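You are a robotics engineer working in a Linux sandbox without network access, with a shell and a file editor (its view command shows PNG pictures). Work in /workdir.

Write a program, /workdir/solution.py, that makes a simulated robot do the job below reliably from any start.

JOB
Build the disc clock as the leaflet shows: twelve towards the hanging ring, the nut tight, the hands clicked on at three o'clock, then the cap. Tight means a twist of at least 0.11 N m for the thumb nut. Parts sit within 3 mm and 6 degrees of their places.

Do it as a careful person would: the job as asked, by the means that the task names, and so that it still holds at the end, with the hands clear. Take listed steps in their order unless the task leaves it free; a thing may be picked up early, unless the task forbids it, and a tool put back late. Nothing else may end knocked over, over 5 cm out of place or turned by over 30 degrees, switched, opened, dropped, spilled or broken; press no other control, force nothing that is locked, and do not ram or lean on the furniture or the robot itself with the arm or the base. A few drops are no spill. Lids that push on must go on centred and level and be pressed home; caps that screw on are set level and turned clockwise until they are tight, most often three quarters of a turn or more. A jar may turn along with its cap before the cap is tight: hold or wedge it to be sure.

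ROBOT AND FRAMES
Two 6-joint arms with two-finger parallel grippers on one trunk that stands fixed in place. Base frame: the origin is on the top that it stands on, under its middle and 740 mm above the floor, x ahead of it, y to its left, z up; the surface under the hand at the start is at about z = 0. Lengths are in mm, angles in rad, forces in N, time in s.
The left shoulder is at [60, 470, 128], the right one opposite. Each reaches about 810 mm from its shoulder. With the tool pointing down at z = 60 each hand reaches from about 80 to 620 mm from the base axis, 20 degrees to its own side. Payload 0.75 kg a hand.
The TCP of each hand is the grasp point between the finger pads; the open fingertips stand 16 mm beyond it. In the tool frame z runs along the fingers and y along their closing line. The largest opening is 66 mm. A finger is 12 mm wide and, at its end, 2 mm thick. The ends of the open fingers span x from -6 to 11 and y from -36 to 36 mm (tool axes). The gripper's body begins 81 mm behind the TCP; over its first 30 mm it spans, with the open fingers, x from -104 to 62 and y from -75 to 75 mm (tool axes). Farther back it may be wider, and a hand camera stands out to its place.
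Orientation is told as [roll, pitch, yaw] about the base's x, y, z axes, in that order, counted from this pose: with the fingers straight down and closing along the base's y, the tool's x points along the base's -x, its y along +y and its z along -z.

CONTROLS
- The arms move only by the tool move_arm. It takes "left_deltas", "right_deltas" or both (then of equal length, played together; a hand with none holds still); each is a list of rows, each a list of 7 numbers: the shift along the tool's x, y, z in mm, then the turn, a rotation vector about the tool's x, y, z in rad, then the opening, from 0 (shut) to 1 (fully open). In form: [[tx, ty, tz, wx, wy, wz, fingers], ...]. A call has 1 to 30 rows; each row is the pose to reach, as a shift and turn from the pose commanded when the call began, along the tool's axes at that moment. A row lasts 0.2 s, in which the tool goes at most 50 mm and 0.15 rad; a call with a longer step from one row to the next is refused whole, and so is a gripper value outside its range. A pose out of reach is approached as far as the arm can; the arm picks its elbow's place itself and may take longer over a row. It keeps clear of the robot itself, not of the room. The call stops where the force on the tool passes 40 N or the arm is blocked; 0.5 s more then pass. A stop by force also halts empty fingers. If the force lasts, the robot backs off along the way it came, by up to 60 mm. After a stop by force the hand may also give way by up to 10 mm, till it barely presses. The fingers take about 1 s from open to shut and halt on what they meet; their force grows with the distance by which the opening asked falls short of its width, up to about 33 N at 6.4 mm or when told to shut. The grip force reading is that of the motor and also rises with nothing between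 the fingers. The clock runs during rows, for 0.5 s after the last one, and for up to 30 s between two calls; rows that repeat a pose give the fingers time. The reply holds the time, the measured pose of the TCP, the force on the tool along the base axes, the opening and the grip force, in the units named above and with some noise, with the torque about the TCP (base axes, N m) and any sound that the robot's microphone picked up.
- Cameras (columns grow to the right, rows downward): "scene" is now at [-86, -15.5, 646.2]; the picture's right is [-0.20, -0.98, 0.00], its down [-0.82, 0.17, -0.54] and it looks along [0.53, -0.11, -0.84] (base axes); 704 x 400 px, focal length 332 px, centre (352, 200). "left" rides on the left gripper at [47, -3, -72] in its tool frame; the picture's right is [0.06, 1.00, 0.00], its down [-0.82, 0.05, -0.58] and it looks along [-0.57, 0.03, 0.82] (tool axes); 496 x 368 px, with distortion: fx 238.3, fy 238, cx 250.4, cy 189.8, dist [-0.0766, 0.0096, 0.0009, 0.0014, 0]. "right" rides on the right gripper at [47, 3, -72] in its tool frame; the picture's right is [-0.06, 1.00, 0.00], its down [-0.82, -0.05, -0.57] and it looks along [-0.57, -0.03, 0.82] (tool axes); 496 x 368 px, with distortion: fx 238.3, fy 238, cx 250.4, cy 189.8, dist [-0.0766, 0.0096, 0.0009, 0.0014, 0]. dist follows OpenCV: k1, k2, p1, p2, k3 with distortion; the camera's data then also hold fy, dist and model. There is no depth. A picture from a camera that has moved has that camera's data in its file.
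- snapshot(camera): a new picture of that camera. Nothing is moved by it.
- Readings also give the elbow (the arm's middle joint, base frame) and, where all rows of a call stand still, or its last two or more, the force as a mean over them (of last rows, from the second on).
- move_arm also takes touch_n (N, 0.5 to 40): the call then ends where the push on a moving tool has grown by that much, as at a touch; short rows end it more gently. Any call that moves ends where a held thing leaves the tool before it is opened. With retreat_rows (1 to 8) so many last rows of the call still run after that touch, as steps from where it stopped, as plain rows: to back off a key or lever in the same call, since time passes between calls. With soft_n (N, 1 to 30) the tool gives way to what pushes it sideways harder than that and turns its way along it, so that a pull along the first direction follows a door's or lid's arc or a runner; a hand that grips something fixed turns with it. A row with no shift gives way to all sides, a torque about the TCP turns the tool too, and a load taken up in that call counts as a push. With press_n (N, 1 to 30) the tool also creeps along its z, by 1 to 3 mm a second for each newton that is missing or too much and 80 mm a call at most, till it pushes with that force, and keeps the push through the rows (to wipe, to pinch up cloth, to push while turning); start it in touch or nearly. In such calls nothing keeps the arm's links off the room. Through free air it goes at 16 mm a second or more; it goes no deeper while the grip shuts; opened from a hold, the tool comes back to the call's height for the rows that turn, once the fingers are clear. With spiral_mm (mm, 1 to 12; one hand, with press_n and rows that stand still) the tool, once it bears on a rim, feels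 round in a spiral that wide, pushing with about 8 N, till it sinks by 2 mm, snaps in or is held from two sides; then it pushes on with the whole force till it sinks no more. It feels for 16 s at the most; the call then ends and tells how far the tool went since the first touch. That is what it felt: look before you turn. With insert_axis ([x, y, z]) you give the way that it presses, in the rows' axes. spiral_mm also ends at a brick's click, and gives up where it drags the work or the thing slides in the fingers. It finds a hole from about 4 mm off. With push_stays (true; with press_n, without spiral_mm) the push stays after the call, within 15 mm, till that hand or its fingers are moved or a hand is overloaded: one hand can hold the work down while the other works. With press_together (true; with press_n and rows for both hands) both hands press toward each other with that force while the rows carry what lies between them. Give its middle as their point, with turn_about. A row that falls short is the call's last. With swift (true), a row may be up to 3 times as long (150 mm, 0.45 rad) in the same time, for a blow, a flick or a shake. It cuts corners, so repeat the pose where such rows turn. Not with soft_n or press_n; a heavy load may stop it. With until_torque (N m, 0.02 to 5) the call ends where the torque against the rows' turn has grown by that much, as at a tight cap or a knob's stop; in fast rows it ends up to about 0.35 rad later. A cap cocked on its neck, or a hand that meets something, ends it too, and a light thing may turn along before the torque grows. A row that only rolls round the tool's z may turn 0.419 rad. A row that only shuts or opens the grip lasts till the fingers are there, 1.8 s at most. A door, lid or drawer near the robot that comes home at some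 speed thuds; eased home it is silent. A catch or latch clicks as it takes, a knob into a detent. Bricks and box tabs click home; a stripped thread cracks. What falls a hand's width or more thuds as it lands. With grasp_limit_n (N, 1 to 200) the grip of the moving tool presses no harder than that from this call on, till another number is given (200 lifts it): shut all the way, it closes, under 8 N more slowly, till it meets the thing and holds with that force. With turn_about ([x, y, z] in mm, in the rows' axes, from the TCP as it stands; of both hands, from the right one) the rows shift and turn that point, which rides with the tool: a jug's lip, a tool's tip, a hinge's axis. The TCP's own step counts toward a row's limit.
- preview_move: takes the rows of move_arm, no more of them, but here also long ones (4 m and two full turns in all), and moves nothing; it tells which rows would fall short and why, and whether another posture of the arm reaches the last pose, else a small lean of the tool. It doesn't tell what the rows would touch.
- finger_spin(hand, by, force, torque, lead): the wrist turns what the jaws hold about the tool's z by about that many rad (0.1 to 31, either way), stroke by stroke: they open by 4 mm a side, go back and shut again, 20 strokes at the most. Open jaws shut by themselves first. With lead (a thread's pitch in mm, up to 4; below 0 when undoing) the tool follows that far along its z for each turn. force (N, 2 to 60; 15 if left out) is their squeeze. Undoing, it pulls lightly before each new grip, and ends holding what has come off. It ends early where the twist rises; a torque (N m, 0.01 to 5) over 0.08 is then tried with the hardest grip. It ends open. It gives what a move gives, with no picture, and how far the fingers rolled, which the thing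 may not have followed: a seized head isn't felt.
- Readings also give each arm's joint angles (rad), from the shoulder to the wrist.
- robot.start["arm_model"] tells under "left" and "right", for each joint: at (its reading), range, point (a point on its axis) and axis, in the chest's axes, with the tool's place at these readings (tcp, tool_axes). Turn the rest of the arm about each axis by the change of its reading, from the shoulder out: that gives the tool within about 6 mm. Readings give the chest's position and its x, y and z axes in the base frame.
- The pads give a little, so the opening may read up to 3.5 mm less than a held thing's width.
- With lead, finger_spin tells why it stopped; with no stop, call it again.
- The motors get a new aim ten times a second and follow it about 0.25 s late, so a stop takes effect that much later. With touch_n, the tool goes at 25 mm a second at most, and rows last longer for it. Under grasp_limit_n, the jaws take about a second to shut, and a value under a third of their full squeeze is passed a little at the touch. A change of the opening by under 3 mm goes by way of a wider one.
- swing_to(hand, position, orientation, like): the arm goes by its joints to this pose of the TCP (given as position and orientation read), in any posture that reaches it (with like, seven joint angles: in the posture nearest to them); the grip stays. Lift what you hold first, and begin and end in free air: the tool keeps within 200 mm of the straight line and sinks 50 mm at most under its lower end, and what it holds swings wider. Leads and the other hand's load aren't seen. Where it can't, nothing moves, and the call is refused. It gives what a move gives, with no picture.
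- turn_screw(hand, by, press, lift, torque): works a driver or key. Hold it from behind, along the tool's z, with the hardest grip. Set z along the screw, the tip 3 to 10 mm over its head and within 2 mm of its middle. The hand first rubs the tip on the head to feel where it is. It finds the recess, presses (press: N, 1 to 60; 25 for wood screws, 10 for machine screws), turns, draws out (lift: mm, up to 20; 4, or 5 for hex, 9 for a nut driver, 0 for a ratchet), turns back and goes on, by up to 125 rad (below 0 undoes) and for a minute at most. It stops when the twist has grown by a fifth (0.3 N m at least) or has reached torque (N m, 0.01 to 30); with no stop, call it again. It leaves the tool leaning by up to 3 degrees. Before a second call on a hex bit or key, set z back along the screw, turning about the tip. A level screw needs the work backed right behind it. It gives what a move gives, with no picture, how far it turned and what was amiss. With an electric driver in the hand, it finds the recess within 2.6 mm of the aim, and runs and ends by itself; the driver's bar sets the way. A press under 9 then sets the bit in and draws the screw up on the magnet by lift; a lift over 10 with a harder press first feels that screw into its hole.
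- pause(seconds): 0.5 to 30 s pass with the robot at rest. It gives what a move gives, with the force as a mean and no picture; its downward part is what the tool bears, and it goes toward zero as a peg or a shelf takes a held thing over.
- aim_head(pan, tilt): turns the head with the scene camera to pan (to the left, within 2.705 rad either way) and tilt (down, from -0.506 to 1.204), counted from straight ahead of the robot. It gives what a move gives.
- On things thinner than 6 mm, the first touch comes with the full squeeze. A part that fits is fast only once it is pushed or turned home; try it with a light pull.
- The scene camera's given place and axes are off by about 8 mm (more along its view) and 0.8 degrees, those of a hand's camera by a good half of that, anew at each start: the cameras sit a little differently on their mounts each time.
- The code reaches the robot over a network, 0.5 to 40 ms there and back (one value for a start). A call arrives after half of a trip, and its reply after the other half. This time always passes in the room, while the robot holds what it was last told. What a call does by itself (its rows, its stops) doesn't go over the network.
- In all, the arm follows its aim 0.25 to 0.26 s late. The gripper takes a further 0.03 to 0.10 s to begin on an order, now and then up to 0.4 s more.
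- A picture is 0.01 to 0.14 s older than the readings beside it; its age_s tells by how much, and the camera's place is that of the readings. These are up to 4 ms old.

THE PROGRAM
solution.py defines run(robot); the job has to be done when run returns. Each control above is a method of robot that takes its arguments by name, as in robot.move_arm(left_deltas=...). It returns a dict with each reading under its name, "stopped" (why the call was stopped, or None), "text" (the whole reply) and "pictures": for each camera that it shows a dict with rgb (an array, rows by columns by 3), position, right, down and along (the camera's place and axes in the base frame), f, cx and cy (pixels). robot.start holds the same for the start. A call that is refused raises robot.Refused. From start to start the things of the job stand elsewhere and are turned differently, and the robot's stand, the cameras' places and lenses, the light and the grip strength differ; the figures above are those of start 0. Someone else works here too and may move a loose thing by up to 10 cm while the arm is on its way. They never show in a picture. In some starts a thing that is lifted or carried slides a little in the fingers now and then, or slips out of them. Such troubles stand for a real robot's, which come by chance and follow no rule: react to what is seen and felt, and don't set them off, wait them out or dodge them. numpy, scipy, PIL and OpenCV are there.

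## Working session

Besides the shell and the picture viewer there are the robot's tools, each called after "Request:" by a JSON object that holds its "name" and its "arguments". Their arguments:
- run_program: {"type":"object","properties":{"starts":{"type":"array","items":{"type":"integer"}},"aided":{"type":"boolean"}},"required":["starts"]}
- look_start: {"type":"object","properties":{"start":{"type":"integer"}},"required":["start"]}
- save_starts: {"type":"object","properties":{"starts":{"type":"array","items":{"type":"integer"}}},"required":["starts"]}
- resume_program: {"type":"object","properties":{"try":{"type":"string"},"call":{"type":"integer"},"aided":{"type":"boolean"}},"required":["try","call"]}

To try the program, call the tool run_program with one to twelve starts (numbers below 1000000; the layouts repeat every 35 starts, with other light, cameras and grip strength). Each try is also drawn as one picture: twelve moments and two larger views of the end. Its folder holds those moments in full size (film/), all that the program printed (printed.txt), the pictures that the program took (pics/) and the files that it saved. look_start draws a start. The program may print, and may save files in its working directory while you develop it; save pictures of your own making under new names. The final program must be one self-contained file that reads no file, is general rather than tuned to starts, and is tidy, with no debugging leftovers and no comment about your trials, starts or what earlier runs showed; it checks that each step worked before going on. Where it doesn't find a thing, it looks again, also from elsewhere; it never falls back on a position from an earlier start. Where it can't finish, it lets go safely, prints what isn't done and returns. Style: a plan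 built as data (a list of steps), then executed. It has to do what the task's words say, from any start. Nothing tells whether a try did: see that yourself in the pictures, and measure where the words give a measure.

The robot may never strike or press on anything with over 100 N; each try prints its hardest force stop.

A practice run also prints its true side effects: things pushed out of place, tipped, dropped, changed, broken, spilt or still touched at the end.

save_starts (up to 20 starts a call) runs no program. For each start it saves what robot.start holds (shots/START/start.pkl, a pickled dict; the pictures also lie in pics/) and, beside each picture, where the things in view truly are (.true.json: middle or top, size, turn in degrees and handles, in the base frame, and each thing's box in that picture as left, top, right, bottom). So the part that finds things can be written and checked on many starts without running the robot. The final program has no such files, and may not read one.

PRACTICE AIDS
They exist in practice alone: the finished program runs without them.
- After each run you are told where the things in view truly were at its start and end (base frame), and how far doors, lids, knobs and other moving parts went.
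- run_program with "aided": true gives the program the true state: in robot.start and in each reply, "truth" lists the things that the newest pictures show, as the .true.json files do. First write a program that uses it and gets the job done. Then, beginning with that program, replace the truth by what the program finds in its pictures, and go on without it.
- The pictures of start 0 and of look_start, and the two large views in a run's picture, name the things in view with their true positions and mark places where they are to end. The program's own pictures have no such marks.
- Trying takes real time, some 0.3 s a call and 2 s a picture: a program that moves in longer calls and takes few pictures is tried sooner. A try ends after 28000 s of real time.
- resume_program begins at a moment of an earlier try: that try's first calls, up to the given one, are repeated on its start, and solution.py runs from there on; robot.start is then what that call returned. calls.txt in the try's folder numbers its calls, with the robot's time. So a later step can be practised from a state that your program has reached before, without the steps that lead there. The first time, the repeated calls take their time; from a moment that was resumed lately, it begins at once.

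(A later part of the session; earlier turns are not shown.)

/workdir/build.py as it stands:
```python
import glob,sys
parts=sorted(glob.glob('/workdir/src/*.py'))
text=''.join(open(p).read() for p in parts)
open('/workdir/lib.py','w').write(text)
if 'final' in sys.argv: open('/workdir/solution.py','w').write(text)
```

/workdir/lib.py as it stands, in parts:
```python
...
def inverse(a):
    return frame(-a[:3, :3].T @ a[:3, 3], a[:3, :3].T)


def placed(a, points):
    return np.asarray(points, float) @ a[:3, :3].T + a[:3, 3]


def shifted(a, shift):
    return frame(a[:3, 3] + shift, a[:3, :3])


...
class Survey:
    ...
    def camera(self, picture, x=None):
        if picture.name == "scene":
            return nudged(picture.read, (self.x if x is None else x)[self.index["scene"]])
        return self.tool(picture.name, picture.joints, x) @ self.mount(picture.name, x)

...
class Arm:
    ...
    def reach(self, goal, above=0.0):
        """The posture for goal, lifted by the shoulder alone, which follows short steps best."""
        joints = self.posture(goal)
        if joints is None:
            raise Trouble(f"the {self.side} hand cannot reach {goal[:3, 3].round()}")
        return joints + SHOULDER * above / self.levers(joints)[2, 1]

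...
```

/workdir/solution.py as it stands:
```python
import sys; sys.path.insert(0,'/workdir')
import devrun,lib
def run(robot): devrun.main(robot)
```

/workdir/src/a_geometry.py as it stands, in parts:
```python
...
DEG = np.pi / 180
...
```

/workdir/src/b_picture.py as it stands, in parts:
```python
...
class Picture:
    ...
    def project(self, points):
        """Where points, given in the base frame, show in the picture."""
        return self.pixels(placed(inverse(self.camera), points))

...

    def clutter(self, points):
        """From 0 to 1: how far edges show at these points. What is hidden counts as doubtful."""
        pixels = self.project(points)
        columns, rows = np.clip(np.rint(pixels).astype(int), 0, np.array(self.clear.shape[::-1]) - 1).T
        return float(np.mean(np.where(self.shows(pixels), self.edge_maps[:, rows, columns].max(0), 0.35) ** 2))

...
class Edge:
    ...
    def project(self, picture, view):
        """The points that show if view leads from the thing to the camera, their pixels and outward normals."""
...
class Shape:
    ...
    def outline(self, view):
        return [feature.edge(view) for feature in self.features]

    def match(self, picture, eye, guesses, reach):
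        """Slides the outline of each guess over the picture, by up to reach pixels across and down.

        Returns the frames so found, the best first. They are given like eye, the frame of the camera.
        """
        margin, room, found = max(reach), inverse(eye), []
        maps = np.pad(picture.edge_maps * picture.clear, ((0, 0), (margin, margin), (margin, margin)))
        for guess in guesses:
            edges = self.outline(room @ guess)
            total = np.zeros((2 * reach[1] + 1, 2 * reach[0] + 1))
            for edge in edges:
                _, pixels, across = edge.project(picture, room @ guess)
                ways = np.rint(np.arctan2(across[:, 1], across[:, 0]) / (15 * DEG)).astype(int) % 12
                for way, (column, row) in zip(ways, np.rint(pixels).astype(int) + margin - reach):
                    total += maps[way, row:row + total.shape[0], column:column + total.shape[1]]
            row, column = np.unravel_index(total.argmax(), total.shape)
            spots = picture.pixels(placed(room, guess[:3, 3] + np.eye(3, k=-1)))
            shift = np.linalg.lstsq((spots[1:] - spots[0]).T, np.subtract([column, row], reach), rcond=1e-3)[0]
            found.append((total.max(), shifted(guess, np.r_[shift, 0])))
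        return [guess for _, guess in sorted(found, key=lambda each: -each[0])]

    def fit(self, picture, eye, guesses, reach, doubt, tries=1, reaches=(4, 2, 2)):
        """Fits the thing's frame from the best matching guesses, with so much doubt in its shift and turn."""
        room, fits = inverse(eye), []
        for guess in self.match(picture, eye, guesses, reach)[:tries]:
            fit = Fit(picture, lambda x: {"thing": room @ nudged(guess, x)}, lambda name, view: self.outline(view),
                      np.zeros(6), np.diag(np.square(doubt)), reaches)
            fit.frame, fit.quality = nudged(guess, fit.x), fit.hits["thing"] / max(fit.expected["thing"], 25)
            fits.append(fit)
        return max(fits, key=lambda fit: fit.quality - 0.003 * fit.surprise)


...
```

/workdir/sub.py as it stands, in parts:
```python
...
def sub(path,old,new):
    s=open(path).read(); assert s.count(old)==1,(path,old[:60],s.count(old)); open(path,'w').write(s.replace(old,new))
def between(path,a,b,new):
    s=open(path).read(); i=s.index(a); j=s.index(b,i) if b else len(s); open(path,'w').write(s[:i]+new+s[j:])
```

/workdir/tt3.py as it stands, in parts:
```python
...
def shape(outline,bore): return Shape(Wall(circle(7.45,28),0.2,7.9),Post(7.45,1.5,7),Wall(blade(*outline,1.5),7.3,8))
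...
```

```bash
cd /workdir && for r in runs/03[07]_* runs/04[025]_*; do if [ -f $r/log.txt ]; then n=$(grep -c "===== 1[3-6]" $r/log.txt); echo "$(basename $r) $(grep -E 'TROUBLE|heard.*(thud|clatter|fall|land|left the)|leaves|left the' $r/log.txt | sed -E 's/ +/ /g; s/TROUBLE//; s/the //g' | cut -c1-60 | tr '\n' '|' | cut -c1-330)"; fi; done
```

```text
030_start1  75  spacer does not sit straight in fingers| 197  washer does not sit straight in fingers| 430  dial has turned with nut| 432  dial has turned with nut| 434  dial has turned with nut| 436  dial has turned with nut|
030_start18  34 !! stopped in row 6 (right hand): held thing left tool; | 34  right arm was stopped (stopped in row 6 (right hand): h| 36  movement slipped out of fingers| 60  movement slipped out of fingers| 105  fingers did not get hold of spacer| 151  fingers did not get hold of spacer| 168  fingers did not get hold of spacer| 185  finge
030_start23  70  spacer does not sit straight in fingers| 267  nut is not to be found| 310  nut is not to be found| 358  nut is not to be found| 403  nut is not to be found|
030_start26 
030_start31  474  cap is not in its place| 482  cap is no longer where it was seen| 495  cap is not in its place|
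030_start4 
037_start12  68  spacer is no longer where it was seen| 138  spacer is not to be found| 210  spacer is not to be found| 282  spacer is not to be found|
037_start17  56  movement slipped out of fingers| 501  minute hand is not in its place|
037_start21  80  spacer does not sit straight in fingers| 483  minute hand does not go on|
037_start25  65  spacer does not sit straight in fingers| 397  minute hand does not show in fingers|
037_start34 
037_start6  514  cap does not go on|
040_start35  37  movement does not sit straight in fingers| 130  left arm was stopped (stopped in row 8 (left hand): ar| 133  left arm was stopped (stopped in row 9 (left hand): ar| 136  left arm was stopped (stopped in row 9 (left hand): ar| 139  left arm was stopped (stopped in row 9 (left hand): ar|
040_start37  78  fingers did not get hold of spacer| 94  fingers did not get hold of spacer| 109  fingers did not get hold of spacer| 124  fingers did not get hold of spacer|
040_start40  72  spacer does not sit straight in fingers|
040_start42  119 !! stopped in row 11 (left hand): held thing left tool;| 119  left arm was stopped (stopped in row 11 (left hand): h| 121  dial slipped out of fingers| 174  dial is not to be found|
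040_start46 
040_start51 
040_start59 
040_start62  109  left arm was stopped (stopped in row 7 (left hand): ar| 112  left arm was stopped (stopped in row 7 (left hand): ar| 115  left arm was stopped (stopped in row 7 (left hand): ar| 118  left arm was stopped (stopped in row 7 (left hand): ar|
040_start64  57  spacer is no longer where it was seen| 74  spacer does not sit straight in fingers|
040_start65  58  spacer is no longer where it was seen| 389  hour hand is not in its place|
040_start67 
040_start68  60  right arm was stopped (row 15 (row 15: arm would meet r| 66  right arm was stopped (row 15 (row 15: arm would meet r| 72  right arm was stopped (row 15 (row 15: arm would meet r| 391  hour hand is not in its place| 468  cap does not go on|
042_start35  37  movement does not sit straight in fingers| 64 !! stopped in row 18 (right hand): held thing left tool;| 64  right arm was stopped (stopped in row 18 (right hand): | 80 !! stopped in row 9 (right hand): held thing left tool; | 80  right arm was stopped (stopped in row 9 (right hand): h|
042_start37 
042_start38 
042_start42  409  hour hand is not in its place|
042_start44  49  movement slipped out of fingers|
042_start45  41 !! stopped in row 4 (right hand): held thing left tool; | 41  right arm was stopped (stopped in row 4 (right hand): h|
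042_start47  79  spacer does not sit straight in fingers|
042_start48  60  spacer is no longer where it was seen|
042_start62  38 !! stopped in row 16 (right hand): held thing left tool;| 38  right arm was stopped (stopped in row 16 (right hand): | 197 !! stopped in row 9 (right hand): held thing left tool;| 197  right arm was stopped (stopped in row 9 (right hand): |
045_start106  84  spacer does not sit straight in fingers|
045_start109 
045_start112  249 !! stopped in row 9 (right hand): held thing left tool;| 249  right arm was stopped (stopped in row 9 (right hand): | 263  fingers did not get hold of nut| 275  fingers did not get hold of nut| 286  fingers did not get hold of nut| 298  fingers did not get hold of nut| 308  fingers did not get hold of nut| 320  fingers did 
045_start123  77  spacer does not sit straight in fingers|
045_start124 
045_start125  37  movement does not sit straight in fingers|
045_start127 
045_start128  88  spacer does not sit straight in fingers| 266  nut does not sit straight in fingers|
045_start129 
045_start133  81  spacer does not sit straight in fingers|
045_start134  83  spacer does not sit straight in fingers|
045_start135  204  fingers did not get hold of nut|
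```

```bash
cd /workdir && python3 build.py && python3 tt2.py 2>&1 | cut -c1-170
```

```text
043_start49 386 hour hand [223.0, -42.0, 4.0] 172.0 180
   0.79 [236.6 -39.4   4.1] y173 t179 q0.85 n93 col[1.  0.8] hub1.00 | (0, 180)0.75 (0, 0)0.63 (0, 90)0.38
   0.37 [258.9 -49.9   7.8] y-175 t85 q0.64 n74 col[-0.3  0.2] hub-0.16 | (0, -90)0.49 (0, 180)0.21 (0, 90)0.20
043_start49 388 hour hand [223.0, -42.0, 4.0] 172.0 180
   0.65 [235.8 -39.8   4.4] y173 t177 q0.86 n93 col[1.  0.8] hub0.74 | (0, 180)0.71 (0, 0)0.54 (0, 90)0.33
   0.30 [171.  -22.3   8. ] y-13 t84 q0.56 n72 col[ 0.5 -0. ] hub0.31 | (0, -90)0.45 (20.0, -90)0.33 (0, 90)0.21
043_start49 454 minute hand [229.0, -10.0, 25.0] 123.0 90
   0.57 [242.7 -25.7   3.8] y131 t17 q0.56 n113 col[0.4 0.8] hub0.53 | (0, 0)0.45 (20.0, 90)0.40 (0, -90)0.39
   0.52 [168.3  37.1  27.6] y92 t96 q0.85 n98 col[0.3 0. ] hub0.39 | (20.0, 90)0.59 (0, 90)0.55 (20.0, -90)0.52
   0.47 [168.   42.8  26.5] y92 t97 q0.84 n98 col[-0.2 -0.1] hub0.27 | (20.0, 90)0.59 (0, -90)0.50 (20.0, -90)0.44
043_start49 456 minute hand [229.0, -10.0, 25.0] 123.0 90
   0.61 [248.9 -26.    7.9] y127 t85 q0.54 n107 col[0.4 0.8] hub0.52 | (0, -90)0.43 (20.0, -90)0.41 (20.0, 180)0.38
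   0.56 [167.   47.6   7.9] y-86 t87 q0.81 n98 col[-0.3 -0.1] hub0.13 | (0, -90)0.64 (20.0, 90)0.63 (20.0, -90)0.62
   0.54 [166.5  54.4   7.4] y-86 t95 q0.82 n98 col[ 0.3 -0. ] hub0.20 | (0, -90)0.66 (0, 90)0.64 (20.0, 90)0.63
043_start50 340 hour hand [172.0, -77.0, 7.0] -92.0 7
   0.65 [170.5 -82.2   7.8] y-180 t83 q0.64 n74 col[ 0.7 -0.2] hub0.52 | (0, 90)0.46 (0, -90)0.46 (9.0, 90)0.46
   0.63 [173.7 -60.8   4.6] y-91 t177 q0.94 n93 col[1. 1.] hub0.89 | (0, 180)0.71 (0, 0)0.67 (0, 90)0.35
   0.42 [197.4 -82.4  16.9] y-0 t83 q0.64 n74 col[ 0.3 -0.2] hub0.10 | (9.0, -90)0.47 (9.0, 90)0.38 (9.0, 0)0.17
043_start50 357 hour hand [160.0, -110.0, 19.0] -94.0 17
   0.68 [161.5 -94.3  13.7] y-94 t15 q0.96 n93 col[1. 1.] hub0.74 | (9.0, 0)0.82 (9.0, 180)0.63 (9.0, 90)0.35
   0.42 [ 140.1 -128.6   16.6] y-5 t89 q0.57 n74 col[-0.2  0.2] hub0.01 | (9.0, -90)0.44 (9.0, 0)0.25 (9.0, 180)0.22
043_start50 359 hour hand [160.0, -110.0, 19.0] -94.0 17
   0.65 [161.4 -94.6  14.8] y-94 t16 q0.96 n93 col[1. 1.] hub0.46 | (9.0, 0)0.79 (9.0, 180)0.57 (9.0, 90)0.23
043_start50 393 minute hand [175.0, -68.0, 5.0] -176.0 90
   0.85 [152.8 -67.6   7.2] y1 t92 q0.92 n98 col[0.4 0.2] hub0.96 | (0, 90)0.68 (0, -90)0.37 (0, 180)0.35
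   0.34 [142.  -21.3   7.6] y-20 t88 q0.65 n113 col[0.2 0.5] hub0.03 | (0, 90)0.51 (0, -90)0.40 (0, 180)0.23
   0.32 [173.1 -28.9   7.4] y169 t92 q0.62 n113 col[0.1 0.4] hub0.00 | (0, -90)0.45 (0, 90)0.37 (0, 180)0.26
   0.32 [163.6 -26.3   7.3] y163 t91 q0.60 n113 col[0.2 0.4] hub0.01 | (0, -90)0.47 (0, 90)0.41 (0, 180)0.29
   0.31 [190.2 -34.3   7.7] y169 t89 q0.67 n113 col[0.2 0.4] hub0.03 | (0, -90)0.51 (0, 90)0.36 (0, 0)0.24
043_start50 395 minute hand [175.0, -68.0, 5.0] -176.0 90
   0.89 [152.8 -67.7   7.3] y-5 t88 q0.65 n98 col[0.8 0.1] hub0.98 | (0, -90)0.44 (0, 90)0.42 (0, 180)0.39
   0.33 [ 97.3 -87.4   8.4] y-91 t75 q0.71 n91 col[0.2 0. ] hub0.28 | (0, 90)0.43 (0, -90)0.43 (9.0, -90)0.42
   0.33 [110.4   7.3   8. ] y72 t83 q0.68 n98 col[0. 0.] hub-0.09 | (0, -90)0.55 (20.0, 90)0.50 (20.0, -90)0.36
   0.32 [163.4 -27.1   7.6] y-20 t88 q0.73 n113 col[0.2 0.4] hub0.04 | (0, 90)0.55 (0, -90)0.47 (0, 180)0.30
   0.32 [157.3 -25.4   7.6] y-20 t89 q0.66 n113 col[0.2 0.4] hub0.01 | (0, 90)0.53 (0, -90)0.34 (0, 180)0.31
   0.31 [134.6 -19.4   7.6] y-12 t91 q0.68 n113 col[0.2 0.3] hub-0.00 | (0, 90)0.50 (0, -90)0.49 (0, 0)0.33
043_start54 324 hour hand [210.0, -78.0, 12.0] -29.0 84
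   0.62 [189.  -33.8  27.8] y16 t88 q0.59 n74 col[-0.2 -0.5] hub-0.17 | (20.0, 90)0.46 (20.0, 180)0.37 (20.0, -90)0.31
   0.44 [197.2 -86.6  16.1] y-180 t96 q0.65 n74 col[ 0.5 -0.2] hub-0.08 | (9.0, 90)0.44 (9.0, -90)0.22 (9.0, 180)0.22
   0.42 [166.1 -44.3  27.9] y19 t72 q0.78 n74 col[-0.1  0.2] hub-0.53 | (20.0, -90)0.49 (20.0, 90)0.27 (20.0, 180)0.24
   0.41 [219.4 -48.4   7.9] y-161 t83 q0.65 n72 col[0.2 0. ] hub0.44 | (0, 90)0.55 (0, -90)0.50 (0, 180)0.17
   0.39 [203.1 -73.2   7.6] y-23 t88 q0.66 n74 col[0.5 0.8] hub0.60 | (0, 90)0.54 (0, -90)0.52 (0, 180)0.36
043_start54 326 hour hand [210.0, -78.0, 12.0] -29.0 84
   0.64 [192.5 -34.1  28.2] y16 t86 q0.65 n74 col[-0.2 -0.5] hub-0.10 | (20.0, 90)0.48 (20.0, 180)0.31 (20.0, 0)0.29
   0.46 [197.  -87.8  16.9] y-179 t81 q0.66 n74 col[ 0.4 -0.1] hub0.00 | (9.0, 90)0.45 (9.0, -90)0.36 (9.0, 180)0.20
   0.43 [203.7 -72.6   6.8] y-26 t100 q0.66 n74 col[ 0.3 -0. ] hub0.73 | (0, 90)0.45 (0, -90)0.37 (0, 180)0.36
   0.42 [179.4 -41.1  28.3] y21 t75 q0.66 n74 col[-0.   0.1] hub-0.68 | (20.0, -90)0.44 (20.0, 0)0.30 (20.0, 90)0.27
   0.40 [163.7 -37.8  26.7] y21 t100 q0.61 n74 col[ 0.3 -0.2] hub0.15 | (20.0, 90)0.43 (20.0, -90)0.40 (20.0, 0)0.35
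5.633920907974243
```

```bash
cd /workdir && python3 tt3.py 2>&1 | cut -c1-150
```

```text
043_start49 386 hour hand [223.0, -42.0, 4.0] 172.0 180
   0.79 [236.8 -39.3   4. ] y174 t180 hub1.00 | (0, 180)0.75 (0, 0)0.74 (0, 90)0.34
   0.65 [213.2 -34.    4. ] y-18 t15 hub0.57 | (0, 0)0.30 (0, 180)0.30 (0, 90)0.30
   0.32 [164.6   3.    4. ] y-81 t17 hub0.38 | (0, 0)0.28 (0, 180)0.27 (0, 90)0.20
043_start49 388 hour hand [223.0, -42.0, 4.0] 172.0 180
   0.65 [235.4 -39.3   4. ] y174 t15 hub0.83 | (0, 0)0.67 (0, 180)0.65 (0, 90)0.47
   0.62 [216.  -34.8   4. ] y-18 t17 hub0.61 | (0, 0)0.29 (0, 90)0.27 (0, 180)0.27
   0.29 [136.8 -21.6   7.5] y60 t90 hub0.22 | (0, -90)0.25 (0, 0)0.21 (0, 90)0.20
043_start49 454 minute hand [229.0, -10.0, 25.0] 123.0 90
   0.57 [247.  -26.    7.5] y120 t90 hub0.57 | (0, -90)0.55 (0, 90)0.54 (0, 0)0.54
   0.48 [231.7 -20.5  24. ] y120 t9 hub0.35 | (20.0, 0)0.46 (20.0, 180)0.41 (20.0, -90)0.40
   0.52 [164.9  38.1   4. ] y129 t180 hub0.51 | (0, 180)0.36 (20.0, 180)0.34 (20.0, 0)0.34
043_start49 456 minute hand [229.0, -10.0, 25.0] 123.0 90
   0.61 [246.5 -25.1   4. ] y129 t163 hub0.56 | (0, 180)0.56 (0, -90)0.56 (0, 0)0.55
   0.54 [234.7 -18.7  27.5] y120 t90 hub0.27 | (20.0, -90)0.45 (20.0, 0)0.41 (20.0, 180)0.40
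   0.56 [164.7  40.6  24. ] y12 t3 hub0.63 | (20.0, 0)0.45 (20.0, 180)0.43 (0, 0)0.36
043_start50 340 hour hand [172.0, -77.0, 7.0] -92.0 7
   0.63 [173.7 -60.2   4. ] y-90 t180 hub0.89 | (0, 180)0.77 (0, 0)0.76 (0, -90)0.30
   0.65 [173.1 -82.8   7.5] y-87 t90 hub0.76 | (0, -90)0.36 (0, 90)0.34 (9.0, 90)0.33
   0.42 [197.  -83.6  16.5] y0 t90 hub0.27 | (9.0, -90)0.29 (9.0, 90)0.27 (9.0, 180)0.23
043_start50 357 hour hand [160.0, -110.0, 19.0] -94.0 17
   0.68 [161.3 -94.3  13. ] y-93 t17 hub0.61 | (9.0, 0)0.75 (9.0, 180)0.71 (9.0, 90)0.39
   0.78 [ 160.9 -112.7   16.5] y93 t90 hub0.81 | (9.0, -90)0.33 (9.0, 180)0.33 (9.0, 0)0.33
   0.38 [196.6 -87.5  16.5] y180 t90 hub0.34 | (9.0, 90)0.26 (9.0, -90)0.24 (9.0, 0)0.21
043_start50 359 hour hand [160.0, -110.0, 19.0] -94.0 17
   0.65 [161.1 -94.   13. ] y-93 t17 hub0.48 | (9.0, 0)0.70 (9.0, 180)0.62 (9.0, 90)0.40
   0.79 [ 163.  -115.2   13. ] y102 t15 hub0.58 | (9.0, 0)0.31 (9.0, 180)0.31 (9.0, -90)0.29
   0.53 [ 141.2 -114.4   16.5] y-3 t90 hub0.49 | (9.0, 90)0.26 (9.0, 0)0.23 (9.0, 180)0.23
043_start50 393 minute hand [175.0, -68.0, 5.0] -176.0 90
   0.85 [152.2 -66.7   7.5] y3 t90 hub1.00 | (0, 90)0.76 (0, 180)0.57 (0, 0)0.51
   0.34 [140.8 -28.8   7.5] y-18 t90 hub0.35 | (0, -90)0.25 (0, 0)0.25 (0, 180)0.22
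   0.31 [177.  -38.5   7.5] y168 t90 hub0.37 | (0, 90)0.25 (0, 0)0.24 (0, 180)0.22
043_start50 395 minute hand [175.0, -68.0, 5.0] -176.0 90
   0.89 [152.2 -66.7   7.5] y3 t90 hub0.99 | (0, 90)0.74 (0, 180)0.66 (0, 0)0.60
   0.33 [102.7   7.    4. ] y69 t17 hub0.31 | (0, 0)0.28 (20.0, 0)0.28 (20.0, 180)0.27
   0.32 [170.9 -37.6   7.5] y168 t90 hub0.31 | (0, 90)0.24 (0, -90)0.24 (0, 0)0.23
043_start54 324 hour hand [210.0, -78.0, 12.0] -29.0 84
   0.39 [203.1 -72.8   7.5] y-24 t90 hub0.77 | (0, 90)0.63 (0, -90)0.32 (0, 0)0.28
   0.44 [197.1 -87.5  16.5] y180 t90 hub0.14 | (9.0, 90)0.36 (9.0, 180)0.26 (9.0, 0)0.25
   0.42 [167.  -34.8  27.5] y21 t90 hub0.46 | (20.0, 90)0.35 (20.0, 180)0.30 (20.0, 0)0.29
043_start54 326 hour hand [210.0, -78.0, 12.0] -29.0 84
   0.43 [203.5 -73.1   7.5] y-27 t90 hub0.61 | (0, 90)0.59 (0, -90)0.36 (0, 0)0.32
   0.64 [188.7 -27.7  27.5] y-159 t90 hub0.68 | (20.0, -90)0.37 (20.0, 90)0.36 (20.0, 0)0.33
   0.40 [168.1 -34.4  27.5] y21 t90 hub0.46 | (20.0, 90)0.36 (20.0, 0)0.32 (20.0, 180)0.31
5.321186780929565
```

View /workdir/tmp/a.png

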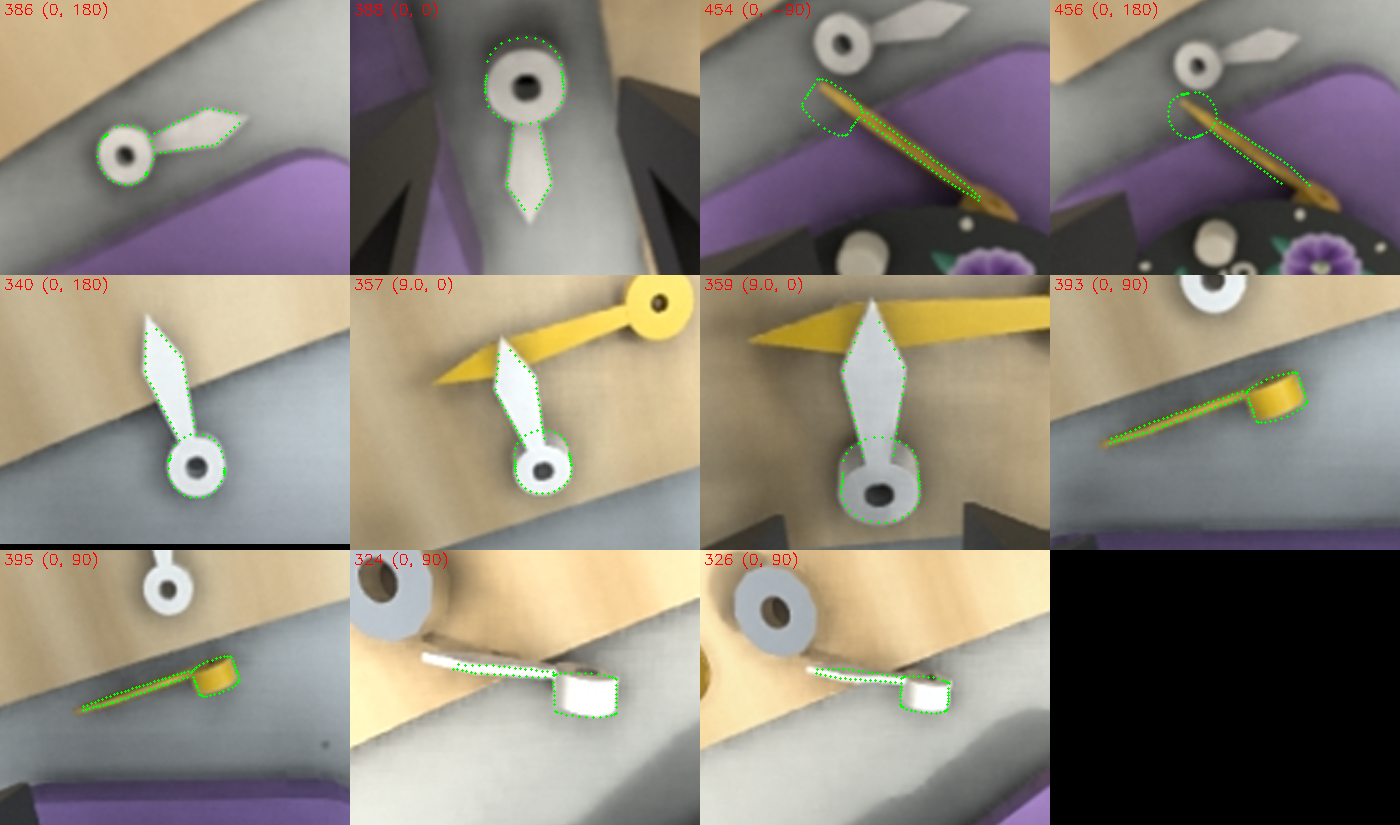

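```bash
cd /workdir && cp -r src tmp/src_before_fallen && cat > e1.py <<'EOF'
from sub import *
sub(B,'''    def clutter(self, points):''','''    def fall_maps(self, quality, contrast):
        """For each of 24 directions, from -1 to 1: how clearly quality falls that way."""
        smooth = cv2.GaussianBlur(quality(self.rgb), (0, 0), 0.8)
        across, down = (cv2.Sobel(smooth, cv2.CV_32F, *order, scale=-1 / 8) for order in ((1, 0), (0, 1)))
        falls = np.float32([across * np.cos(angle) + down * np.sin(angle) for angle in np.arange(24) * 15 * DEG])
        steepest = np.hypot(across, down) + 1e-6
        return falls * np.abs(falls) / (steepest * (steepest + contrast / 9))

    def clutter(self, points):''')
between(B,'    def match(self, picture, eye, guesses, reach):','    def fit(self, picture, eye, guesses','''    def match(self, picture, eye, guesses, reach, maps):
        """Slides the outline of each guess over the picture's maps, by up to reach pixels across and down.

        Yields the best sum, the number of points in it and the frame, which is given like eye, that of the camera.
        """
        margin, room = max(reach), inverse(eye)
        maps = np.pad(maps * picture.clear, ((0, 0), (margin, margin), (margin, margin)))
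        for guess in guesses:
            total, count = np.zeros((2 * reach[1] + 1, 2 * reach[0] + 1)), 0
            for edge in self.outline(room @ guess):
                _, pixels, across = edge.project(picture, room @ guess)
                ways = np.rint(np.arctan2(across[:, 1], across[:, 0]) / (15 * DEG)).astype(int) % len(maps)
                for way, (column, row) in zip(ways, np.rint(pixels).astype(int) + margin - reach):
                    total += maps[way, row:row + total.shape[0], column:column + total.shape[1]]
                count += len(pixels)
            row, column = np.unravel_index(total.argmax(), total.shape)
            spots = picture.pixels(placed(room, guess[:3, 3] + np.eye(3, k=-1)))
            shift = np.linalg.lstsq((spots[1:] - spots[0]).T, np.subtract([column, row], reach), rcond=1e-3)[0]
            yield total.max(), count, shifted(guess, np.r_[shift, 0])

''')
sub(B,'''        for guess in self.match(picture, eye, guesses, reach)[:tries]:
''','''        matches = sorted(self.match(picture, eye, guesses, reach, picture.edge_maps), key=lambda match: -match[0])
        for *_, guess in matches[:tries]:
''')
EOF
cat sub.py; python3 e1.py && grep -n "def fit(self, picture, eye" -A14 src/b_picture.py; grep -n "\.match(" *.py src/*.py | cut -c1-80
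```

```text
D='src/d_arm.py'; H='src/h_builder.py'; E='src/e_parts.py'; I='src/i_plan.py'; R='src/f_room.py'; S='src/g_scout.py'; B='src/b_picture.py'; C='src/c_survey.py'; A='src/a_geometry.py'
def sub(path,old,new):
    s=open(path).read(); assert s.count(old)==1,(path,old[:60],s.count(old)); open(path,'w').write(s.replace(old,new))
def between(path,a,b,new):
    s=open(path).read(); i=s.index(a); j=s.index(b,i) if b else len(s); open(path,'w').write(s[:i]+new+s[j:])
312:    def fit(self, picture, eye, guesses, reach, doubt, tries=1, reaches=(4, 2, 2)):
313-        """Fits the thing's frame from the best matching guesses, with so much doubt in its shift and turn."""
314-        room, fits = inverse(eye), []
315-        matches = sorted(self.match(picture, eye, guesses, reach, picture.edge_maps), key=lambda match: -match[0])
316-        for *_, guess in matches[:tries]:
317-            fit = Fit(picture, lambda x: {"thing": room @ nudged(guess, x)}, lambda name, view: self.outline(view),
318-                      np.zeros(6), np.diag(np.square(doubt)), reaches)
319-            fit.frame, fit.quality = nudged(guess, fit.x), fit.hits["thing"] / max(fit.expected["thing"], 25)
320-            fits.append(fit)
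321-        return max(fits, key=lambda fit: fit.quality - 0.003 * fit.surprise)
322-
323-
324-class Cue:
325-    """Pairs of spots to both sides of a shape's outline; inside, quality is higher by contrast or more."""
326-
e1.py:32:sub(B,'''        for guess in self.match(picture, eye, guesses, reach)[
e1.py:33:''','''        matches = sorted(self.match(picture, eye, guesses, reach
lib.py:454:        for guess in self.match(picture, eye, guesses, reach)[:tries]
t10.py:17:            m=sh.match(p,cam,G,(6,6))[0]; f=sh.fit(p,cam,m[1],[2,2,1e-
t9.py:9:        m0=SH[n].match(p,p.mount,[g],(2,14))[0]; m=SH[n].match(p,p.mount
ti.py:14:            m=re.match(r'\s*(\d+)\s+inspect (movement|spacer|dial|washe
src/b_picture.py:315:        matches = sorted(self.match(picture, eye, guesses, 
```

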